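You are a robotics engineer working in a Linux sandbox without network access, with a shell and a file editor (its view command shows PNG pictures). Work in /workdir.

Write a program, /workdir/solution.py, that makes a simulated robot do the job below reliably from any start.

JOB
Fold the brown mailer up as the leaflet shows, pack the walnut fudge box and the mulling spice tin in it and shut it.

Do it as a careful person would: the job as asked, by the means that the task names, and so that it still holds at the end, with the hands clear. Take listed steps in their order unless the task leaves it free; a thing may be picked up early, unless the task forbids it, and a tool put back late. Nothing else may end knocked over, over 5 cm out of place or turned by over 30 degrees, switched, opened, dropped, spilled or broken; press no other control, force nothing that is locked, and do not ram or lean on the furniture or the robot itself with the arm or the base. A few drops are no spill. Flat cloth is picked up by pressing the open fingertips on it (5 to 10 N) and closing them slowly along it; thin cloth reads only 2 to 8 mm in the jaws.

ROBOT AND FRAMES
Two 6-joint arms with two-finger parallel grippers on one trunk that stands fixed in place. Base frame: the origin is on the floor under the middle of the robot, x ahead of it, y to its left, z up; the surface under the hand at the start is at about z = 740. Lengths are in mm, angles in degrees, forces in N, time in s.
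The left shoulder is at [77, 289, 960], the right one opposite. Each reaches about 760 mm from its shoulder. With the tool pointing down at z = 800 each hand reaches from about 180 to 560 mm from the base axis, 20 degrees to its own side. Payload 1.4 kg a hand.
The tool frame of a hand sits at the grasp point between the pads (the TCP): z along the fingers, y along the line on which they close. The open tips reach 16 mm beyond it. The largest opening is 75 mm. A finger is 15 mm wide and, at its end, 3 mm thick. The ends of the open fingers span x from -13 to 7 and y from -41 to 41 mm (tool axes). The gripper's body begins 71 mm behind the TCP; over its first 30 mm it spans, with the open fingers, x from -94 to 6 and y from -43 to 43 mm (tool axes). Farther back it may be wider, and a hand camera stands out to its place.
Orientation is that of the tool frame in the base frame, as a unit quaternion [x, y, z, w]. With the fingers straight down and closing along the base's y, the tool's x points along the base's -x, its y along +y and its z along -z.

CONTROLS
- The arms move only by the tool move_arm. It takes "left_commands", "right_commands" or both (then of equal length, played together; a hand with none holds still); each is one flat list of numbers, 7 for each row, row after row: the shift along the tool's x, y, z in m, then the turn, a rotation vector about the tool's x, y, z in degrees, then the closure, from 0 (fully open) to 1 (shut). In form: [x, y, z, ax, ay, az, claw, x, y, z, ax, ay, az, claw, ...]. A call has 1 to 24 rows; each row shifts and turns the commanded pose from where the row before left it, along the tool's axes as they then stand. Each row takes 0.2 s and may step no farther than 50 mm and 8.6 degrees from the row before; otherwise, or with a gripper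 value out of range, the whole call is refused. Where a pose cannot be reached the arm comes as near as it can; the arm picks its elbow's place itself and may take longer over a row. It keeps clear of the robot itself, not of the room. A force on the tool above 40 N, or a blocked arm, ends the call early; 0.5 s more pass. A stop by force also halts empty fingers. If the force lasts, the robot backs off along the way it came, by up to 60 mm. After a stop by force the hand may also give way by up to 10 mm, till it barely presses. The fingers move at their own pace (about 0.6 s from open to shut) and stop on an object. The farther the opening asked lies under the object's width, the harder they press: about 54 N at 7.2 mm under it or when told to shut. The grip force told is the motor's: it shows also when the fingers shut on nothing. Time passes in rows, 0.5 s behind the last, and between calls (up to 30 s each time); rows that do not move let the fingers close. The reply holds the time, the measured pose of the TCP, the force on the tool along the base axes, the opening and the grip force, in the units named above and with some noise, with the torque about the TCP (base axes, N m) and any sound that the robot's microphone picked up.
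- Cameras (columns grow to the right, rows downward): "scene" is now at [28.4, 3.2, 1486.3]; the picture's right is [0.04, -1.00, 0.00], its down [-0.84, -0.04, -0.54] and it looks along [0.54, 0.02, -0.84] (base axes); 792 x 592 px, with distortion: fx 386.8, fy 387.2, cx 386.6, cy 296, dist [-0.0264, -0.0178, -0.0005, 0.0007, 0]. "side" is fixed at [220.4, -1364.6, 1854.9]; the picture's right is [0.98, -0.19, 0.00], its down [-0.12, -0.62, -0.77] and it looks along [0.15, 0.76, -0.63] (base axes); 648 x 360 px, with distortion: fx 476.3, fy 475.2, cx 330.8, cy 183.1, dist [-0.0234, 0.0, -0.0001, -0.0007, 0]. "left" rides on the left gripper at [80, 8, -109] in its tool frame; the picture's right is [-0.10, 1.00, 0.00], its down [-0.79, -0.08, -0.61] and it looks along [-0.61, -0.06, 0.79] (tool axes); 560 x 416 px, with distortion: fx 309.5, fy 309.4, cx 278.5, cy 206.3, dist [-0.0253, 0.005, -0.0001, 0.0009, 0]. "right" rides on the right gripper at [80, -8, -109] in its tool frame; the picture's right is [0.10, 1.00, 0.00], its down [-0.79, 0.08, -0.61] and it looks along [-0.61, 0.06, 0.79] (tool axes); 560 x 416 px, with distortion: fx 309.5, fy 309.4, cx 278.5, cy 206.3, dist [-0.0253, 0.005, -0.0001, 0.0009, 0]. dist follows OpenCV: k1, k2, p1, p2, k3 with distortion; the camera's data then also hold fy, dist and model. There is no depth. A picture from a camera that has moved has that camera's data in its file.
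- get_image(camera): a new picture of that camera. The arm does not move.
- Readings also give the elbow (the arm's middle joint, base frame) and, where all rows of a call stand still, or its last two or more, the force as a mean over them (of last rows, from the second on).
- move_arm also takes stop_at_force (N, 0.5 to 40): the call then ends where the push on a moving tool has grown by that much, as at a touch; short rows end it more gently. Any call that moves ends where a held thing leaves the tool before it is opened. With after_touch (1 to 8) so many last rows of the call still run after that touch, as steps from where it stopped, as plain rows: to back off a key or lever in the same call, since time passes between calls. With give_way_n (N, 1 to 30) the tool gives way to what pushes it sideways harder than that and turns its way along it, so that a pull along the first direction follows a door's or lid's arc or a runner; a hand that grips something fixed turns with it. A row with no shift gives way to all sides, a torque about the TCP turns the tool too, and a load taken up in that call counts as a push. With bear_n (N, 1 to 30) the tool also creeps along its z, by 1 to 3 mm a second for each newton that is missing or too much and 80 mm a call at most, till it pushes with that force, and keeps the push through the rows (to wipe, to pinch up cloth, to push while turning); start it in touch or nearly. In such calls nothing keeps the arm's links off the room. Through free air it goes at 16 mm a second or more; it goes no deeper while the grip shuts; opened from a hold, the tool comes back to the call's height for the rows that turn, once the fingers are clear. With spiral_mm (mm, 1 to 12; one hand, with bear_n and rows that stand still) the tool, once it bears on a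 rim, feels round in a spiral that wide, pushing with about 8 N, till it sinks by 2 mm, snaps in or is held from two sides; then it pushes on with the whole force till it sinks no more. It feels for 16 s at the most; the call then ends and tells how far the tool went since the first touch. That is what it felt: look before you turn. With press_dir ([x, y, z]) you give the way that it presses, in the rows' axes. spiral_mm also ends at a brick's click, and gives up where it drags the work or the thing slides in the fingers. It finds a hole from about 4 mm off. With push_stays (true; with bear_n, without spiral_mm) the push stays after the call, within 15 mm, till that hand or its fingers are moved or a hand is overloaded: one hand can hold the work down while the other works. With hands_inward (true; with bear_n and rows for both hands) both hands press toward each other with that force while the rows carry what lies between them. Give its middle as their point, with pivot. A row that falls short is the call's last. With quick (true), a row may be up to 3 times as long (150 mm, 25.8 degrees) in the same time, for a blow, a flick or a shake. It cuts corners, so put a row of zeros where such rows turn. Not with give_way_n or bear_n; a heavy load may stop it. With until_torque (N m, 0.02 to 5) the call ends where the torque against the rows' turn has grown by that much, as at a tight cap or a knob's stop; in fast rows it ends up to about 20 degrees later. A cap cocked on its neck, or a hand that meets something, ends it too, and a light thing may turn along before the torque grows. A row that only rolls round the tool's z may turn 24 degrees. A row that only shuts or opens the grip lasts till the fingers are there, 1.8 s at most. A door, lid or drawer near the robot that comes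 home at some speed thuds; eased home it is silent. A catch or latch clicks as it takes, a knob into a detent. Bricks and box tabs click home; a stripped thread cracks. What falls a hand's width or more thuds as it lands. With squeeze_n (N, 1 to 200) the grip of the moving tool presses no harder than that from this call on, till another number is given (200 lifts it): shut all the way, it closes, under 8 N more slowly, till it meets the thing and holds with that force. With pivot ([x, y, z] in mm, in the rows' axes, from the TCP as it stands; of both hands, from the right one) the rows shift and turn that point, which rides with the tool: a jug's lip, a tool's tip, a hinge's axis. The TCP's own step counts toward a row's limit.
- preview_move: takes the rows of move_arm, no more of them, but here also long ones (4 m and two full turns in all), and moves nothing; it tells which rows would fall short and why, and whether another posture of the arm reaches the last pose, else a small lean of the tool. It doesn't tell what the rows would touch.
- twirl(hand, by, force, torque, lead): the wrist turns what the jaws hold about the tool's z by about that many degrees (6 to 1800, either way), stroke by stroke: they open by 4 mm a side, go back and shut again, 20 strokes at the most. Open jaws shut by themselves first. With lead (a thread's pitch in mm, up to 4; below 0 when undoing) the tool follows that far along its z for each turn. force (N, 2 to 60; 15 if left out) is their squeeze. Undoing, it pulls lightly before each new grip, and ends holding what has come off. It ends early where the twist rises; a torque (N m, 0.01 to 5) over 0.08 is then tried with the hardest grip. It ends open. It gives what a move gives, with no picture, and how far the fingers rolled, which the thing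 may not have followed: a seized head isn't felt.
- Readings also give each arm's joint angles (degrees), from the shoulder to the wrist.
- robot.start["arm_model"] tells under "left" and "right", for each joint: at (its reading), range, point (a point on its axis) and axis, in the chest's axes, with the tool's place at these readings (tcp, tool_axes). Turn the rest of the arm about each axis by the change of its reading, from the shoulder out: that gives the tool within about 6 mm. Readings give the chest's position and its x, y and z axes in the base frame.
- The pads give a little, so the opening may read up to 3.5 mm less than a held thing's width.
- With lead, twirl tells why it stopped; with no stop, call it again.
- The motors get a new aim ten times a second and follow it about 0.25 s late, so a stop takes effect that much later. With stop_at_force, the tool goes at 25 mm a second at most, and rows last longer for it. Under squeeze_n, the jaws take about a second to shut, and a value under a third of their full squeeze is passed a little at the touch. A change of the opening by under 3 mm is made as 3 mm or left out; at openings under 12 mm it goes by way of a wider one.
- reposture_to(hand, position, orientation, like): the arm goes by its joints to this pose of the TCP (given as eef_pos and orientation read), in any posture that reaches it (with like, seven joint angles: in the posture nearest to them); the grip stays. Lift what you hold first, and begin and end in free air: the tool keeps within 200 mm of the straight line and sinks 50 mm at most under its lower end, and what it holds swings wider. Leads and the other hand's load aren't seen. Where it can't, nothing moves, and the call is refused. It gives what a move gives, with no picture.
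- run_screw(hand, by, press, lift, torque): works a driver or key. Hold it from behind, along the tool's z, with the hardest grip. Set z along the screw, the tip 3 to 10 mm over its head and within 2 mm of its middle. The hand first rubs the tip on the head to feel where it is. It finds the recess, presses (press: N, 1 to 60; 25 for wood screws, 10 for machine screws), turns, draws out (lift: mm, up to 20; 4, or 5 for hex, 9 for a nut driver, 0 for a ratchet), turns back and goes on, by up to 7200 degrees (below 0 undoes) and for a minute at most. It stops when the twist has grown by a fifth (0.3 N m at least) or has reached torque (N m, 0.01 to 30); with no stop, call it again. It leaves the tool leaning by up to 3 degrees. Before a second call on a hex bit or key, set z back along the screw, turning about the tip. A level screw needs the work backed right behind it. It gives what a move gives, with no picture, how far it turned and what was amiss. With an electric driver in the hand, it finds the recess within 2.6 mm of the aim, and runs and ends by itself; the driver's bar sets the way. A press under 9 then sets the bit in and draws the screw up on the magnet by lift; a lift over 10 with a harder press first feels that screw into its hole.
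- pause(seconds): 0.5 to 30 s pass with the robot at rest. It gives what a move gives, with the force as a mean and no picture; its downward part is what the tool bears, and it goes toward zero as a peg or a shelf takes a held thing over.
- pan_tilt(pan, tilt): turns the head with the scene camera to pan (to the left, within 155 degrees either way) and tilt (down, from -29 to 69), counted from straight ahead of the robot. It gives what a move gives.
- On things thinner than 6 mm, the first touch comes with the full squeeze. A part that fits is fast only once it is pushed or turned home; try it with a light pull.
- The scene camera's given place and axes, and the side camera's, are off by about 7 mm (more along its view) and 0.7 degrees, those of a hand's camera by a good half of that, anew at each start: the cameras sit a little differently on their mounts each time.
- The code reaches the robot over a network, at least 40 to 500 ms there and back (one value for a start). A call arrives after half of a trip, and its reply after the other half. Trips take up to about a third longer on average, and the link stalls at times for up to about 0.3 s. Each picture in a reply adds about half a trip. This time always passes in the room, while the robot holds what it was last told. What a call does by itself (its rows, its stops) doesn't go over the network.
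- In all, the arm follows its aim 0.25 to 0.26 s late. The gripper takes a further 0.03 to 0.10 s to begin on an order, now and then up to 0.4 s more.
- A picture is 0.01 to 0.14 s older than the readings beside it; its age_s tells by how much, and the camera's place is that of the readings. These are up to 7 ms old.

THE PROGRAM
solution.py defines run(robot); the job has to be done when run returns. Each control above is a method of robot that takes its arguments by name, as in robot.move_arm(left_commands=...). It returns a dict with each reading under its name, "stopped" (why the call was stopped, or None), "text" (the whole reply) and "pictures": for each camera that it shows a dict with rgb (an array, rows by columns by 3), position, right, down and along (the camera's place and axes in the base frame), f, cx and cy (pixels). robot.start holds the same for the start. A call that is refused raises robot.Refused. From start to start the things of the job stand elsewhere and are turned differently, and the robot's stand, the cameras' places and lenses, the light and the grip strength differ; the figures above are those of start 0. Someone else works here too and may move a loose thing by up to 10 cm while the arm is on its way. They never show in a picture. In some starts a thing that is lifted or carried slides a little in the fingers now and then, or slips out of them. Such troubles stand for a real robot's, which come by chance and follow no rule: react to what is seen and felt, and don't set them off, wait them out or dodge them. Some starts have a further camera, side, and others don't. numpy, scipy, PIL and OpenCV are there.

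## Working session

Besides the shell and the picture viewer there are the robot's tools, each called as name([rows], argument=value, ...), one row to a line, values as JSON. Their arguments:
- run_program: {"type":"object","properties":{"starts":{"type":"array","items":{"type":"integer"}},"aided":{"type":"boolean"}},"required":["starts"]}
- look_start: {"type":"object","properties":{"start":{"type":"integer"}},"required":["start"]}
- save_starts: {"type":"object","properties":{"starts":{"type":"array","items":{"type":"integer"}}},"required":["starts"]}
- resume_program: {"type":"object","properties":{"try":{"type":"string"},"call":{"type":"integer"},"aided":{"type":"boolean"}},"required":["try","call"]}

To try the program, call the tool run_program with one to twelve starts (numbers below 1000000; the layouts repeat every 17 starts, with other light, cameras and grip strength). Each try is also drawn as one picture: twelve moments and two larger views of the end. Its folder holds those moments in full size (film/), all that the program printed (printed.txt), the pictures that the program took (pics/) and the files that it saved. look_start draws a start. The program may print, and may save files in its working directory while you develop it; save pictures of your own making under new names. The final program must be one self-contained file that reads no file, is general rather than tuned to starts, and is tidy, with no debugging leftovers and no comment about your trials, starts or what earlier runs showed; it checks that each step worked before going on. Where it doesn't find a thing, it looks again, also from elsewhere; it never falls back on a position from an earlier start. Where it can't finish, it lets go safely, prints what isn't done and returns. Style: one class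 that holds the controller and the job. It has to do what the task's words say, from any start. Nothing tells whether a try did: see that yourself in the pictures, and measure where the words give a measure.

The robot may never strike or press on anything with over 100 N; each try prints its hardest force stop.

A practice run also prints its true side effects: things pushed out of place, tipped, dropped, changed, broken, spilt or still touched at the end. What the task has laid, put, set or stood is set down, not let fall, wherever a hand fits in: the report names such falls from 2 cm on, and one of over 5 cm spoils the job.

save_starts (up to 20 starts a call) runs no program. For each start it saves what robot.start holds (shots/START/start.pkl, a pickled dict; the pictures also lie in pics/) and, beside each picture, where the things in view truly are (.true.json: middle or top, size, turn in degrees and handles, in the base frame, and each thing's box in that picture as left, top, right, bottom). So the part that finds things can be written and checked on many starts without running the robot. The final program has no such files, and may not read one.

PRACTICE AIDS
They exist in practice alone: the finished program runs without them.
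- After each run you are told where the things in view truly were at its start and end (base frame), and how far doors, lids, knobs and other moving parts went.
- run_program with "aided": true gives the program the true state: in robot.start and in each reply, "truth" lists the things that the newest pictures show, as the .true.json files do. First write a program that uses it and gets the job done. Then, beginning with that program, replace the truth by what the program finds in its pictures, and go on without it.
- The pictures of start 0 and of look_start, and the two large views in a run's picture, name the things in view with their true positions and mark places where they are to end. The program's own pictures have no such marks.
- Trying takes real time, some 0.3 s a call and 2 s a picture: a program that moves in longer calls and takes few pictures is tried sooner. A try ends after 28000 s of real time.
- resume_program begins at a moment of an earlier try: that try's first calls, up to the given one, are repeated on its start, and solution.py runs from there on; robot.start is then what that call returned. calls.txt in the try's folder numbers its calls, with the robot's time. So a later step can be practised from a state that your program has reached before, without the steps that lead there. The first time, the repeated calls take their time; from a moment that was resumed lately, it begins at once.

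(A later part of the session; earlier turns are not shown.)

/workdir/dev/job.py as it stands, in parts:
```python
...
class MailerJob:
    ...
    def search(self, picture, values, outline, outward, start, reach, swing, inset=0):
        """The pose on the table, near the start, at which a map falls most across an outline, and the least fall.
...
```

```bash
cd /workdir
cat > dev/lg.py <<'EOF'
"""lg.py RUN_START from-step to-step : print a part of the log"""
import sys,glob,re,os
d=glob.glob(f'/workdir/runs/{sys.argv[1].replace("s","_start")}')[0]; f=d+'/log.txt'
L=[l for l in open(f if os.path.exists(f) else d+'/printed.txt').read().split('\n') if not re.fullmatch(r'\s*\[\d+\] stops so far.*N',l)]
a,b=int(sys.argv[2]),int(sys.argv[3]); step=None; pat=sys.argv[4] if len(sys.argv)>4 else ''
ends=[int(m[1]) for l in L if (m:=re.match(r'== (\d+):',l))]; step=ends[0] if ends else a
for l in L:
    if a<=step<=b and re.search(pat,l): print(re.sub(r'\.0\b','',re.sub(r' \(bw~[^)]*\)| l[iw][wt]=1\b| r[iw][wt]=1\b| [lr]lw=-\d+|stops so far.*?N','',l)).replace(', ',',')[:230])
    if m:=re.match(r'== (\d+):',l): step=int(m[1])+1
EOF
for s in 0 8 11 14 15; do echo "=== $s"; python3 dev/lg.py 061s$s 1 4 'cal |blank \[|thing|slid|true|^ +l |:.*[a-z]{4} ' | grep -v '^==' | cut -c1-150; done
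```

```text
=== 0
blank [387. -40.] [ 1.1 -2.1  2.9 -0.1 -0.   0.1] off[ 0.   0.  -0.7]
   cal left sights 12 tips 2 touches 3 miss 1.3 [ 0.8  0.6 -0.4  4.2 -0.9 -0.8 36.4  3.9 -2.1 -0.  -0.7]
38 true box [371,-37,742] -75 0 
   cal right sights 12 tips 2 touches 3 miss 1.3 [-0.6  0.9 -0.6 -3.6 -0.4  4.1 -2.6 -2.5 -0.3 -0.1 -1.1]
74 true box [371,-37,742] -75 0 
   thing left [441. 270.] clear 0.95 off[0.8 3.  0.1] z750 tilt0
   thing right [ 425. -345.] clear 0.91 off[-0.9 -2.  -0.5] z749 tilt0
   thing left [462. 252.] clear 0.36 off[ 17.7  25.  -55.1] z750 tilt0
clear the way: the walnut fudge box is not where it was
   thing left [444. 270.] clear 0.95 off[0.7 6.  0.1] z750 tilt0
   thing right [ 425. -345.] clear 0.91 off[-0.9 -2.  -0.5] z749 tilt0
   thing left [441. 270.] clear 0.94 off[0.8 3.  0.1] z750 tilt0
   thing right [ 425. -345.] clear 0.91 off[-0.9 -2.  -0.5] z749 tilt0
   thing left [442. 226.] clear 0.32 off[44.7  6.3 14.9] z750 tilt0
   thing right [ 424. -344.] clear 0.93 off[-1.8 -3.1 -0.5] z749 tilt0
   thing left [362. 381.] clear 0.95 off[-6.   1.1 -1. ] z750 tilt0
   thing right [ 361. -383.] clear 0.91 off[ 2. -2. -1.] z749 tilt0
110 true box [371,-37,742] -75 0 
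113 slid box [367,-19,742] -79 0 
     l [65.6,155.1,0.3] F[-4,-2,8] w0 g0 r [-79.9,-146.8,0.7] F[4,-9,8] w0 g0
118 true box [363,4,742] -87 0 
=== 8
blank [330.  99.] [ 4.2 -0.2 15.9 -0.1 -0.2 -0.2] off[0. 0. 1.]
   cal left sights 12 tips 2 touches 3 miss 1.3 [-0.5  0.4  0.1 -1.1  0.4 -2.4  4.9 -0.9 -0.3  0.  -0.9]
38 true box [320,95,742] -61 0 
   cal right sights 12 tips 2 touches 3 miss 1.5 [ 0.8  0.5 -0.6  0.6 -0.7 -2.7 16.2  0.6 -3.6 -0.3 -0.9]
75 true box [320,95,742] -61 0 
   thing left [381. 413.] clear 0.93 off[-0.2 -2.   0.8] z750 tilt0
   thing right [ 405. -185.] clear 0.93 off[-2.   3.   2.8] z749 tilt0
   thing right [ 405. -189.] clear 0.94 off[1.7 1.5 4.2] z749 tilt0
   thing left [381. 413.] clear 0.93 off[-0.2 -2.   0.8] z750 tilt0
   thing right [ 360. -379.] clear 0.93 off[5.8 4.3 1.6] z749 tilt0
95 true box [320,95,742] -61 0 
98 slid box [369,38,742] -79 0 
     l [59,150.5,0.8] F[1,10,2] w0 g42 r [-75.2,-154.4,0.9] F[2,1,9] w0 g0
103 true box [367,12,742] -83 0 
104 true box [367,12,742] -83 0 
107 slid box [370,11,742] -84 0 
     l [-66.4,159.1,0.4] F[-6,3,6] w0 g42 r [65.2,-159.1,1.3] F[6,2,5] w0 g0
112 true box [365,-6,742] -95 0 low=0
113 true box [365,-6,742] -95 0 low=0
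116 slid box [365,-6,742] -95 0 low=0
     l [64,162.5,0.4] F[3,2,5] w0 g41 r [-69.9,-167,1] F[-7,-1,7] w0 g2
121 true box [366,-6,742] -88 0 
=== 11
blank [316.  38.] [-13.1   3.4  19.6  -0.    1.1  -0.8] off[0.  0.  0.3]
   cal left sights 11 tips 2 touches 3 miss 1.1 [-0.6  0.4 -0.1  1.8  0.1 -0.3  3.5  6.1 -1.2  0.1 -0.6]
38 true box [319,28,742] -129 0 
   cal right sights 11 tips 2 touches 3 miss 1.6 [ 0.3  0.6 -0.3  1.2  0.4 -5.5  2.6 13.4 -2.8 -0.  -1.1]
75 true box [319,28,742] -129 0 
   thing left [359. 390.] clear 0.92 off[ 3.1 -0.4 -3.1] z750 tilt0
   thing right [ 356. -260.] clear 0.92 off[-0.6  2.2 -1.4] z749 tilt0
   thing right [ 355. -261.] clear 0.92 off[0.2 1.  0. ] z749 tilt0
   thing left [359. 390.] clear 0.92 off[ 3.1 -0.4 -3.1] z750 tilt0
   thing right [ 361. -384.] clear 0.90 off[3. 0. 0.] z749 tilt0
95 true box [319,28,742] -129 0 
98 slid box [357,11,742] -111 0 
     l [-74.6,147.6,0.9] F[3,4,7] w0 g39 r [66.2,-160.6,0.2] F[-5,0,7] w0 g18
103 true box [364,3,742] -104 0 rbe=0
104 true box [364,3,742] -104 0 rbe=0
107 slid box [372,-2,742] -100 0 
     l [-79.8,148.8,1.2] F[2,4,5] w0 g40 r [67.1,-153.6,0.2] F[-6,-2,6] w0 g17
112 true box [383,-9,742] -93 0 lfe=0 rbe=0
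=== 14
blank [454.  -9.] [-2.2  3.6 13.1  0.2  0.2  0. ] off[ 0.   0.  -0.5]
   cal left sights 12 tips 2 touches 3 miss 1.7 [ 0.6  1.2 -0.7 -3.4  2.3  1.3 -9.5 -1.2  3.3 -0.1 -1. ]
39 true box [449,-8,742] -80 0 
   cal right sights 10 tips 2 touches 3 miss 1.1 [-0.5  0.2  0.8  0.8 -0.9  0.3 12.7 -0.4 -3.9 -0.3 -1.3]
75 true box [449,-8,742] -80 0 
   thing left [457. 335.] clear 0.93 off[2.1 0.7 3.7] z750 tilt0
   thing right [ 469. -318.] clear 0.89 off[-2.   0.2 -0.7] z749 tilt0
   thing left [466. 280.] clear 0.39 off[ 57.9   1.  -77.3] z750 tilt0
clear the way: the walnut fudge box is not where it was
   thing left [457. 335.] clear 0.93 off[2.1 0.7 3.7] z750 tilt0
   thing right [ 469. -318.] clear 0.90 off[-2.   0.2 -0.7] z749 tilt0
   thing left [457. 335.] clear 0.93 off[2.1 0.7 3.7] z750 tilt0
   thing right [ 469. -318.] clear 0.89 off[-2.   0.2 -0.7] z749 tilt0
   thing left [478. 278.] clear 0.44 off[61.7 12.5 85.5] z750 tilt0
   thing right [ 468. -321.] clear 0.94 off[ 0.9 -1.1  0.8] z749 tilt0
   thing left [362. 378.] clear 0.93 off[ 4.3 -4.7 -0.9] z750 tilt0
   thing right [ 360. -381.] clear 0.91 off[0. 3. 0.] z749 tilt0
111 true box [449,-8,742] -80 0 
114 slid box [406,0,741] -83 0 
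     l [60.8,151.6,0.2] F[5,3,5] w0 g0 r [-86.6,-149.1,0.3] F[7,-4,6] w0 g0
119 true box [370,-1,742] -89 0 
=== 15
blank [300. -62.] [ 9.1 -6.4 26.4 -0.5 -0.4 -0.8] off[0.  0.  0.8]
   cal left sights 12 tips 2 touches 3 miss 1.3 [ -0.4   0.4  -0.1  -0.3   1.6  -1.2  12.3 -19.4   0.8  -0.   -0.7]
40 true box [282,-49,742] -109 0 
   cal right sights 12 tips 2 touches 3 miss 1.4 [  1.1   0.2   0.    0.1  -0.2   3.2  25.8 -18.5  -1.7  -0.2  -0.7]
76 true box [282,-49,742] -109 0 
   thing left [327. 240.] clear 0.89 off[ 2.  -3.  -2.1] z750 tilt0
   thing right [ 338. -367.] clear 0.90 off[-2.4  4.4  1.2] z749 tilt0
   thing left [344. 205.] clear 0.44 off[37.  14.  61.8] z750 tilt0
clear the way: the walnut fudge box is not where it was
   thing left [327. 240.] clear 0.88 off[ 2.  -3.  -2.1] z750 tilt0
   thing right [ 338. -367.] clear 0.90 off[-2.4  4.4  1.2] z749 tilt0
   thing left [327. 240.] clear 0.90 off[ 2.  -3.  -2.1] z750 tilt0
   thing right [ 338. -367.] clear 0.90 off[-2.4  4.4  1.2] z749 tilt0
   thing left [345. 283.] clear 0.12 off[-41.   15.  -73.2] z750 tilt0
   thing left [361. 383.] clear 0.88 off[-7.  -1.9  5.1] z750 tilt0
   thing right [ 338. -367.] clear 0.90 off[-2.4  4.4  1.2] z749 tilt0
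106 true box [282,-49,742] -109 0 
109 slid box [342,-23,742] -88 0 lfe=1
     l [-71,165,-0.2] F[-8,-11,21] w0 g0 r [64.1,-117,2.5] F[-1,-1,4] w0 g41
114 true box [349,-20,742] -91 0 lfe=1
115 true box [349,-20,742] -91 0 lfe=1
118 slid box [350,-13,741] -91 0 lfe=1
     l [-80,163.8,0] F[-7,-8,19] w0 g0 r [65.6,-143.3,0.9] F[0,-9,2] w0 g41
123 true box [359,-2,742] -88 0 lfe=1 rbe=1
```

```bash
cd /workdir && wc -l src/*.py dev/*.py
```

```text
   231 src/0_head.py
   226 src/1_arm.py
   230 src/2_see.py
   102 src/3_cal.py
   113 src/4_things.py
    94 src/5_fold.py
   180 src/6_sides.py
   182 src/7_lid.py
    65 src/8_job.py
    12 dev/a1.py
    24 dev/a2.py
    38 dev/a3.py
    10 dev/a4.py
    42 dev/a5.py
    16 dev/a6.py
    18 dev/a7.py
    14 dev/a8.py
    19 dev/a9.py
    52 dev/dry.py
    22 dev/e10.py
    22 dev/e11.py
    29 dev/e12.py
    17 dev/e13.py
    15 dev/e14.py
    25 dev/e15.py
     5 dev/e16.py
     9 dev/e17.py
     4 dev/e18.py
     7 dev/e19.py
    30 dev/e2.py
     4 dev/e20.py
    10 dev/e21.py
    10 dev/e22.py
     4 dev/e23.py
     5 dev/e24.py
    14 dev/e25.py
    27 dev/e26.py
    22 dev/e27.py
     3 dev/e28.py
    18 dev/e29.py
    19 dev/e3.py
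    13 dev/e30.py
     8 dev/e31.py
    13 dev/e32.py
     7 dev/e33.py
    14 dev/e4.py
    19 dev/e5.py
    15 dev/e6.py
    17 dev/e7.py
    24 dev/e8.py
     8 dev/e9.py
    15 dev/ed.py
   103 dev/fake.py
    52 dev/fit.py
     2 dev/full.py
    45 dev/geo.py
    84 dev/harness.py
  1507 dev/job.py
     9 dev/lg.py
   119 dev/lib.py
   518 dev/patch1.py
    14 dev/pp.py
     9 dev/sheet.py
     9 dev/t1.py
     6 dev/t10.py
    19 dev/t11.py
    21 dev/t12.py
    19 dev/t13.py
    11 dev/t14.py
    14 dev/t15.py
    10 dev/t16.py
    12 dev/t17.py
    14 dev/t18.py
    14 dev/t2.py
     8 dev/t3.py
    20 dev/t4.py
     8 dev/t5.py
     6 dev/t6.py
    15 dev/t7.py
     7 dev/t8.py
    14 dev/t9.py
     8 dev/v1.py
    11 dev/v2.py
    23 dev/v3.py
    17 dev/v4.py
    16 dev/v5.py
    24 dev/vis.py
  4930 total
```

```bash
cd /workdir && cat src/0_head.py src/1_arm.py
```

```text
"""Fold a one-piece mailer with two arms, pack two things in it and shut it.

Lengths are in mm and angles in degrees. The mailer's frame has its origin on the table under
the middle of its floor, with u toward the lid, v to the left and z up.
"""
import re
from collections import namedtuple
from contextlib import suppress
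from functools import partial
from itertools import product

import cv2
import numpy as np
from scipy.ndimage import gaussian_filter, map_coordinates
from scipy.optimize import least_squares
from scipy.spatial.transform import Rotation

LEFT, RIGHT = 1, -1
NAME = {LEFT: 'left', RIGHT: 'right'}
TABLE = 740.0
CARD = 3.0
TRIES = 5

# The arms: the joints that move, their stiffness (N m/rad), flex (deg/N m) and play (deg).
JOINTS = [0, 1, 3, 4, 5, 6]
STIFFNESS = np.array([350, 420, 300, 18, 17, 15.])
FLEX = np.array([0, .02, .08, .2, .1, .06])
PLAY = np.array([0, 0, 0, .14, .1, .1])
STRAIGHT = 24.0  # the elbow's angle is kept above this, well short of a stretched arm
OPEN = 75.0
TIP = np.array([0, 0, 16.])
# A finger's cross sections in the tool's frame: z, least x, greatest x, thickness.
FINGER = np.array([(-50, -90, 6, 28), (-35, -50, 6, 18), (-20, -35, 6, 10), (0, -15, 6, 5), (16, -2, 5.5, 2.5)])
# The hand's outermost points in the tool's frame: open fingertips, body and camera.
HULL = np.array([(x, y * side, z) for x, y, z in ((0, 41, 16), (6, 52, -66), (-94, 52, -52), (91, 19, -98))
                 for side in (1, -1)], float)
# What is calibrated for each arm, with its spread: joint zeros, the base's shift and tilt,
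# the camera's shift and turn on its mount, and a common scale.
SPREAD = np.array([4] * 6 + [15] * 3 + [.3] * 2 + [4, 4, 6] + [.5] * 3 + [.003])
TYPICAL = np.array([0] * 9 + [-.1, -.8] + [0] * 6 + [.005])

# The panels of the left half as they lie flat: parent, a point of the crease, its axis, corners.
PANELS = {
    'floor': (None, None, None, [(-59, 98), (59, 98)]),
    'front': ('floor', (-59, 0), (0, 1), [(-121.5, 95), (-59, 95)]),
    'back': ('floor', (59, 0), (0, -1), [(59, 95), (121.5, 95)]),
    'lid': ('back', (122, 0), (0, -1), [(122, 87), (236, 87)]),
    'tuck': ('lid', (236, 0), (0, -1), [(236, 82), (277, 82), (287, 77), (291.5, 67)]),
    'front ear': ('front', (0, 95), (1, 0), [(-118, 95), (-118, 124), (-103.5, 148.3), (-62, 148.3), (-62, 95)]),
    'back ear': ('back', (0, 95), (1, 0), [(62, 95), (62, 148.3), (103.5, 148.3), (118, 124), (118, 95)]),
    'outer': ('floor', (0, 98.2), (1, 0), [(-59.5, 98), (-59.5, 161), (59.5, 161), (59.5, 98)]),
    'top': ('outer', (0, 161.3), (1, 0), [(-56, 161.3), (-56, 168.6), (56, 168.6), (56, 161.3)]),
    'inner': ('top', (0, 168.6), (1, 0), [(-56, 168.6), (-54.5, 227), (54.5, 227), (56, 168.6)]),
    'wing': ('lid', (0, 87), (1, 0), [(124, 87), (127, 98), (133, 108.5), (143, 120), (156, 131), (172, 140),
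                                      (212, 140), (228, 87)]),
}
WHOLE = ('floor', 'front', 'back', 'lid', 'tuck')

# The things to pack, each with the hand that is nearer to it: its size, the map in which it stands
# out from the table, and the height at which its outline shows there.
Thing = namedtuple('Thing', 'name length width height look level')
THINGS = {LEFT: Thing('walnut fudge box', 110, 52, 20, 'pale', 20), RIGHT: Thing('mulling spice tin', 85, 50, 18, 'red', 12)}

# A waypoint of a hand: its true pose, the jaws' opening, and the force that it is to bear.
Key = namedtuple('Key', 'pose width force', defaults=(None, (0, 0, 0)))


class Stuck(Exception):
    """A step that cannot be done or did not work."""


def unit(v):
    return np.asarray(v, float) / np.linalg.norm(v)


def turn(vector):
    """The rotation matrix of a rotation vector given in degrees."""
    return cv2.Rodrigues(np.radians(np.asarray(vector, float)))[0]


def turn_of(matrix):
    """The rotation vector, in degrees, of a rotation matrix."""
    if np.trace(matrix) < 2.99:
        return np.degrees(cv2.Rodrigues(np.ascontiguousarray(matrix))[0].ravel())
    return np.degrees((matrix - matrix.T)[[2, 0, 1], [1, 2, 0]] / 2)


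def rx(angle):
    return turn([angle, 0, 0])


def ry(angle):
    return turn([0, angle, 0])


def rz(angle):
    return turn([0, 0, angle])


def pose(point, axes=np.eye(3)):
    matrix = np.eye(4)
    matrix[:3, :3], matrix[:3, 3] = axes, point
    return matrix


def inverse(matrix):
    return pose(-matrix[:3, :3].T @ matrix[:3, 3], matrix[:3, :3].T)


def place(matrix, points):
    return np.asarray(points, float) @ matrix[:3, :3].T + matrix[:3, 3]


def twist(six):
    """The pose of a shift and a rotation vector."""
    return pose(six[:3], turn(six[3:]))


def twist_of(matrix):
    return np.r_[matrix[:3, 3], turn_of(matrix[:3, :3])]


def nearest_rotation(matrix):
    u, _, vt = np.linalg.svd(matrix)
    return u @ vt


def wrench(force, lever=(0, 0, 0)):
    """A force (N) with its moment (N mm) about the middle of the fingertips."""
    return np.asarray(force, float) if len(force) == 6 else np.r_[force, np.cross(lever, force)]


def on_table(x, y, yaw=0.):
    return pose([x, y, TABLE], rz(yaw))


def grid(*axes):
    return np.stack(np.meshgrid(*axes, indexing='ij'), -1).reshape(-1, len(axes))


def raised(matrix, height):
    return pose([0, 0, height]) @ matrix


def panel_frames(folds):
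    """For each (panel, side) the pose that takes its flat corners to where the folds put them."""
    frames = {('floor', 0): np.eye(4)}
    for name, (parent, point, axis, _) in list(PANELS.items())[1:]:
        for side in (0,) if name in WHOLE else (LEFT, RIGHT):
            crease = np.array([point[0], point[1] * side, CARD / 2])
            spin = turn(np.array([axis[0] * side, axis[1], 0]) * folds.get((name, side), 0))
            frames[name, side] = frames[parent, 0 if parent in WHOLE else side] @ pose(crease - spin @ crease, spin)
    return frames


def panel_corners(name, side):
    corners = np.array(PANELS[name][3], float)
    return corners * [1, side] if side else np.vstack([corners, corners[::-1] * [1, -1]])


def panels_met(eye, points, folds):
    """For each ray from the eye through a point, the number of the first panel that it meets, or -1."""
    first, nearest = np.full(len(points), -1), np.full(len(points), np.inf)
    for number, (key, frame) in enumerate(panel_frames(folds).items()):
        start, ends = place(inverse(frame), eye), place(inverse(frame), points)
        for face in 0, CARD:
            reach = (face - start[2]) / (ends[:, 2] - start[2] + 1e-9)
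            met = (reach < nearest) & (eye[2] + reach * (points[:, 2] - eye[2]) > 1)
            met &= within(panel_corners(*key), start + reach[:, None] * (ends - start))
            first[met], nearest[met] = number, reach[met]
    return first


def on_panels(folds, numbers, points):
    """Where the folds put points of the flat blank, each on the panel of its number."""
    frames = np.array(list(panel_frames(folds).values()))[numbers]
    return np.einsum('nij,nj->ni', frames[:, :3, :3], points) + frames[:, :3, 3]


def silhouette(eye, folds, spacing):
    """The mailer's outline from an eye: its points' panels, their places on the flat blank, and the way outward."""
    numbers, flat, ways = [], [], []
    for number, (key, frame) in enumerate(panel_frames(folds).items()):
        corners = panel_corners(*key)
        for a, b in zip(corners, np.roll(corners, -1, 0)):
            length = np.linalg.norm(b - a)
            for along in np.linspace(3, length - 3, int(length / spacing) + 1) if length >= 9 else []:
                for face, sign in product((0, CARD), (1, -1)):
                    numbers.append(number)
                    flat.append([*a + (b - a) * along / length, face])
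                    ways.append(sign * frame[:3, :2] @ (b - a))
    numbers, flat = np.array(numbers), np.array(flat)
    points = on_panels(folds, numbers, flat)
    outward = np.cross(ways, points - eye)
    outward /= np.linalg.norm(outward, axis=1)[:, None]
    inside, beside, beyond = (panels_met(eye, points + outward * step, folds) >= 0 for step in (-.2, .2, 7))
    keep = inside & ~beside & ~beyond & (points[:, 2] > 1)
    return numbers[keep], flat[keep], outward[keep]


def finger_surface(width):
    """Points on both fingers, in the tool's frame."""
    z = np.arange(-40., 16.5)
    low, high, thick = (np.interp(z, FINGER[:, 0], FINGER[:, k]) for k in (1, 2, 3))
    return np.vstack([np.c_[low + share * (high - low), side * (width / 2 + out * thick), z]
                      for share in (0, .5, 1) for out in (0, 1) for side in (1, -1)])


def within(corners, points):
    """Which points lie inside a convex polygon."""
    edges, offsets = np.roll(corners, -1, 0) - corners, points[:, None, :2] - corners
    sides = edges[:, 0] * offsets[..., 1] - edges[:, 1] * offsets[..., 0]
    return (sides >= 0).all(1) | (sides <= 0).all(1)


def apart(a, b):
    """How far two poses on the table differ, at 150 mm from their middles."""
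    offset = twist_of(inverse(a) @ b)
    return np.linalg.norm(offset[:2]) + 150 * abs(np.radians(offset[5]))


def side_folds(side, outer, top, inner):
    return {('outer', side): outer, ('top', side): top, ('inner', side): inner}


DOWN = np.diag([-1., 1, -1])


class MailerJob:
    """The controller of the two arms and the job that they do."""

    def __init__(self, robot):
        self.robot = robot
        self.reply = robot.start
        self.model, self.mount, self.error, self.miss = {}, {}, {}, dict.fromkeys(NAME, np.inf)
        self.command, self.key, self.joints, self.trim = {}, {}, {}, {}
        chest = np.array([0, 0, robot.start['chest position'][2]])
        for hand, name in NAME.items():
            arm = robot.start['arm_model'][name]
            self.model[hand] = dict(
                at=np.array(arm['at'], float)[JOINTS], range=np.array(arm['range'], float)[JOINTS],
                point=np.array(arm['point'], float)[JOINTS] + chest,
                axis=[unit(arm['axis'][j]) for j in JOINTS],
                tool=pose(arm['tcp'] + chest, nearest_rotation(np.array(arm['tool_axes']).T)))
            self.mount[hand] = inverse(self.reading(hand)) @ self.given_pose(robot.start['pictures'][name])
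            self.error[hand] = TYPICAL.copy()
            self.rebase(hand)
        self.scene_fix = np.eye(4)
        self.box = self.bench = self.home = on_table(370, 0)
        self.folds = dict.fromkeys(panel_frames({}), 0.)
        self.things, self.held, self.doubted = {}, {}, set()
        self.heard, self.slipped = '', False

    # ---------------------------------------------------------------- kinematics

    def chain(self, hand, q):
        """The tool's pose as the motors would read it, with the joints' places and axes."""
        arm, matrix, points, axes = self.model[hand], np.eye(4), [], []
        for point, axis, angle in zip(arm['point'], arm['axis'], q - arm['at']):
            points.append(place(matrix, point))
            axes.append(matrix[:3, :3] @ axis)
            spin = turn(axis * angle)
            matrix = matrix @ pose(point - spin @ point, spin)
        return matrix @ arm['tool'], np.array(points), np.array(axes)

    def torques(self, hand, q, force):
        """The joints' torques (N m) from the arm's weight and from a force on the fingertips."""
        tool, points, axes = self.chain(hand, q)
        middles = [*(points[1:4] + points[2:5]) / 2, points[5], place(tool, [-35, 0, -95])]
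        weights = -9.81 * np.array([0, 1.2, 1., .45, .35, .75])
        beyond = np.cumsum(weights[::-1])[::-1]
        moments = np.cumsum((np.vstack([points[0], middles]) * weights[:, None])[::-1], 0)[::-1]
        levers = moments - points * beyond[:, None]
        weight = axes[:, 0] * levers[:, 1] - axes[:, 1] * levers[:, 0]
        load = wrench(force)
        return weight / 1000, (np.cross(axes, place(tool, TIP) - points) @ load[:3] + axes @ load[3:]) / 1000

    def sag(self, hand, q, force=(0, 0, 0)):
        """How far the links lie from the motors' angles under their load."""
        torque = sum(self.torques(hand, q, force))
        return FLEX * torque + PLAY * np.tanh(torque / .05)

    def base(self, hand, error):
        shoulder = self.model[hand]['point'][1] * [0, 0, 1]
        return pose(shoulder + error[6:9], turn([*error[9:11], 0])) @ pose(-shoulder)

    def true_pose(self, hand, q, force=(0, 0, 0)):
        error = self.error[hand]
        return self.base(hand, error) @ self.chain(hand, q + error[:6] + self.sag(hand, q, force))[0]

    def solve(self, hand, goal, q):
        """The joint angles near q at which the motors read the goal, and how far they miss it."""
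        weight, limits = np.array([1, 1, 1, 3.5, 3.5, 3.5]), self.model[hand]['range']
        for _ in range(60):
            tool, points, axes = self.chain(hand, q)
            miss = np.r_[goal[:3, 3] - tool[:3, 3], turn_of(goal[:3, :3] @ tool[:3, :3].T)] * weight
            if np.linalg.norm(miss) < .03:
                break
            jacobian = np.vstack([np.radians(np.cross(axes, tool[:3, 3] - points)).T, axes.T]) * weight[:, None]
            step = np.linalg.solve(jacobian.T @ jacobian + .008 * np.eye(6), jacobian.T @ miss)
            q = np.clip(q + step * min(1, 20 / np.abs(step).max()), limits[:, 0] - 12, limits[:, 1] + 12)
        return q, np.linalg.norm(miss)

    def motors_for(self, hand, goal, q=None, force=(0, 0, 0)):
        """The motor angles that truly bring the tool to the goal, and their least room to a limit."""
        error, limits = self.error[hand], self.model[hand]['range']
        q = np.array([20, 30, 90, 50, 90, 0.]) if q is None else q
        links, miss = self.solve(hand, inverse(self.base(hand, error)) @ goal, q + error[:6])
        q = links - error[:6]
        q = q - self.sag(hand, q, force)
        room = min((q - limits[:, 0]).min(), (limits[:, 1] - q).min(), q[2] - STRAIGHT)
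        return q, room if miss < .5 else -99

    def reaches(self, hand, goals, room):
        return all(self.motors_for(hand, goal)[1] > room for goal in goals)

    def reading(self, hand):
        name = NAME[hand]
        return pose(self.reply[name + '_eef_pos'], Rotation.from_quat(self.reply[name + '_orientation']).as_matrix())

    def motors(self, hand):
        return self.solve(hand, self.reading(hand), np.array(self.reply[NAME[hand] + '_joint angles'])[JOINTS])[0]

    def where(self, hand):
        """Where the tool truly is."""
        return self.true_pose(hand, self.motors(hand), self.key[hand].force)

    def felt(self, hand):
        return np.array(self.reply[NAME[hand] + '_ft_force'])

    def opening(self, hand):
        return self.reply[NAME[hand] + '_width']

    # ---------------------------------------------------------------- motion

    def rebase(self, hand):
        """Go on from where the hand has got to."""
        self.command[hand], self.joints[hand], self.trim[hand] = self.reading(hand), self.motors(hand), np.zeros(6)
        width = self.key[hand].width if hand in self.key else self.opening(hand)
        self.key[hand] = Key(self.true_pose(hand, self.joints[hand]), width)

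    def play(self, rows, **options):
        """Send each hand through its rows, each a waypoint with the motor angles that reach it.

        Card that slips from between the jaws does not end the move, but is noted in self.slipped."""
        count, done, self.slipped = max(map(len, rows.values())), 0, False
        while done < count:
            commands = {}
            for hand, path in rows.items():
                numbers = []
                for key, q in (path + path[-1:] * count)[done:min(done + 24, count)]:
                    give = np.degrees(self.torques(hand, q, key.force)[1] / STIFFNESS)
                    limits = self.model[hand]['range']
                    aim = self.chain(hand, np.clip(q - give + self.trim[hand], limits[:, 0] + .3, limits[:, 1] - .3))[0]
                    step = twist_of(inverse(self.command[hand]) @ aim)
                    step /= max(1, np.linalg.norm(step[:3]) / 49, np.linalg.norm(step[3:]) / 8.4)
                    numbers += [*step[:3] / 1000, *step[3:], np.clip(1 - key.width / OPEN, 0, 1)]
                    self.command[hand], self.key[hand], self.joints[hand] = self.command[hand] @ twist(step), key, q
                commands[NAME[hand] + '_commands'] = [float(number) for number in numbers]
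            try:
                self.reply = self.robot.move_arm(**commands, **options)
            except self.robot.Refused as refusal:
                self.reply = {**self.reply, 'stopped': str(refusal), 'text': ''}
            text = self.reply['text']
            self.heard += ''.join(re.findall(r'heard: (.*)', text))
            if 'left the tool' in text:
                self.slipped, done = True, done + int(re.search(r'in row (\d+)', text)[1])
                count = max(count, done + 3)
                rows = {hand: rows.get(hand, [(self.key[hand], self.joints[hand])]) for hand in NAME}
                self.command = {hand: self.reading(hand) for hand in NAME}
            elif self.reply['stopped'] or 'out of reach' in text:
                for hand in NAME if self.reply['stopped'] else rows:
                    self.rebase(hand)
                raise Stuck(f"a move was cut short ({self.reply['stopped'] or 'out of reach'})")
            else:
                done += 24

    def rows(self, hand, keys, step, by_joints):
        """Cut the way through the waypoints into rows of about the given length."""
        path, last, q = [], self.key[hand], self.joints[hand]
        for key in keys if isinstance(keys, list) else [keys]:
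            key = key if isinstance(key, Key) else Key(key)
            key = key._replace(width=last.width if key.width is None else key.width, force=wrench(key.force))
            start, (end, room) = q, self.motors_for(hand, key.pose, q, key.force)
            if room < 0 and by_joints:
                end, room = self.motors_for(hand, key.pose, None, key.force)
            if room < 0:
                raise Stuck(f'the {NAME[hand]} hand cannot reach {np.round(key.pose[:3, 3])} {np.round(end)}')
            ends = place(last.pose, TIP), place(key.pose, TIP)
            lowest = min(place(at, HULL)[:, 2].min() for at in (last.pose, key.pose)) - 8
            spin = turn_of(last.pose[:3, :3].T @ key.pose[:3, :3])
            needs = [np.linalg.norm(ends[1] - ends[0]) / step, np.linalg.norm(spin) / min(6, step * .7),
                     np.abs(end - start).max() / 5 * by_joints, np.linalg.norm((key.force - wrench(last.force))[:3]) / 8, 1]
            for share in np.linspace(0, 1, int(np.ceil(max(needs) - 1e-6)) + 1)[1:]:
                force = (1 - share) * wrench(last.force) + share * key.force
                if by_joints:
                    q = start + share * (end - start)
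                    while place(self.true_pose(hand, q), HULL)[:, 2].min() < lowest:
                        q[1] -= .5
                    goal = self.true_pose(hand, q)
                else:
                    axes = last.pose[:3, :3] @ turn(spin * share)
                    goal = pose(ends[0] + share * (ends[1] - ends[0]) - axes @ TIP, axes)
                q, room = self.motors_for(hand, goal, q, force)
                if room < 0:
                    raise Stuck(f'the {NAME[hand]} hand cannot reach {np.round(goal[:3, 3])} {np.round(q)}')
                path.append((Key(goal, last.width + share * (key.width - last.width), force), q))
            last = key
        return path

    def move(self, ways, step=8, by_joints=False, **options):
        """Move the hands through their waypoints, in straight lines unless by_joints is set."""
        self.play({hand: self.rows(hand, keys, step, by_joints) for hand, keys in ways.items()}, **options)

    def travel(self, ways):
        for hand in ways:
            self.trim[hand] = np.zeros(6)
        self.move(ways, 35, by_joints=True)

    def hold(self, hands, rows=2, width=None, **options):
        """Stand still for some rows, with the jaws going to the given opening."""
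        keys = {hand: self.key[hand] if width is None else self.key[hand]._replace(width=width) for hand in hands}
        self.play({hand: [(key, self.joints[hand])] * rows for hand, key in keys.items()}, **options)

    def settle(self, hands):
        """Make up for what the joints trail their command by."""
        for hand in hands:
            self.trim[hand] = np.clip(self.trim[hand] + self.joints[hand] - self.motors(hand), -3, 3)
        self.hold(hands, 1)

    def park(self, hands=(LEFT, RIGHT), width=None):
        goals = {hand: pose([280, 430 * hand, 960], DOWN) for hand in hands}
        ways = {hand: Key(goal, width) for hand, goal in goals.items() if not np.allclose(goal, self.key[hand].pose, atol=.05)}
        if ways:
            self.travel(ways)

    def spot(self, side, point, axes=DOWN, tip=TIP):
        """The tool's pose with its tip at a point of the mailer, given for the left side."""
        mirror = np.diag([1., side, 1])
        axes = mirror @ axes @ mirror
        return self.box @ pose(mirror @ point - axes @ (mirror @ tip), axes)

    def against(self, side, panel, folds, point, axes, away, gap=0., force=0., width=0.):
        """The waypoint at which the fingers, drawn from a point in the direction away, just touch a panel's outside.

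        The panel, the folds, the point and the directions are given for the left side."""
        key = (panel, 0 if panel in WHOLE else LEFT)
        frame = panel_frames({(name, 0 if name in WHOLE else LEFT): angle for name, angle in folds.items()})[key]
        surface = place(inverse(frame) @ pose(point - axes @ TIP, axes), finger_surface(width))
        way, shift = frame[:3, :3].T @ unit(away), 60.
        while shift > -60:
            moved = surface + way * shift
            if (moved[within(panel_corners(*key), moved), 2] > 0).any():
                break
            shift -= .25 if shift < 20 else 1
        goal = self.spot(side, point + unit(away) * (shift + gap), axes)
        return Key(goal, width, self.box[:3, :3] @ (unit(away) * [1, side, 1]) * force)
```

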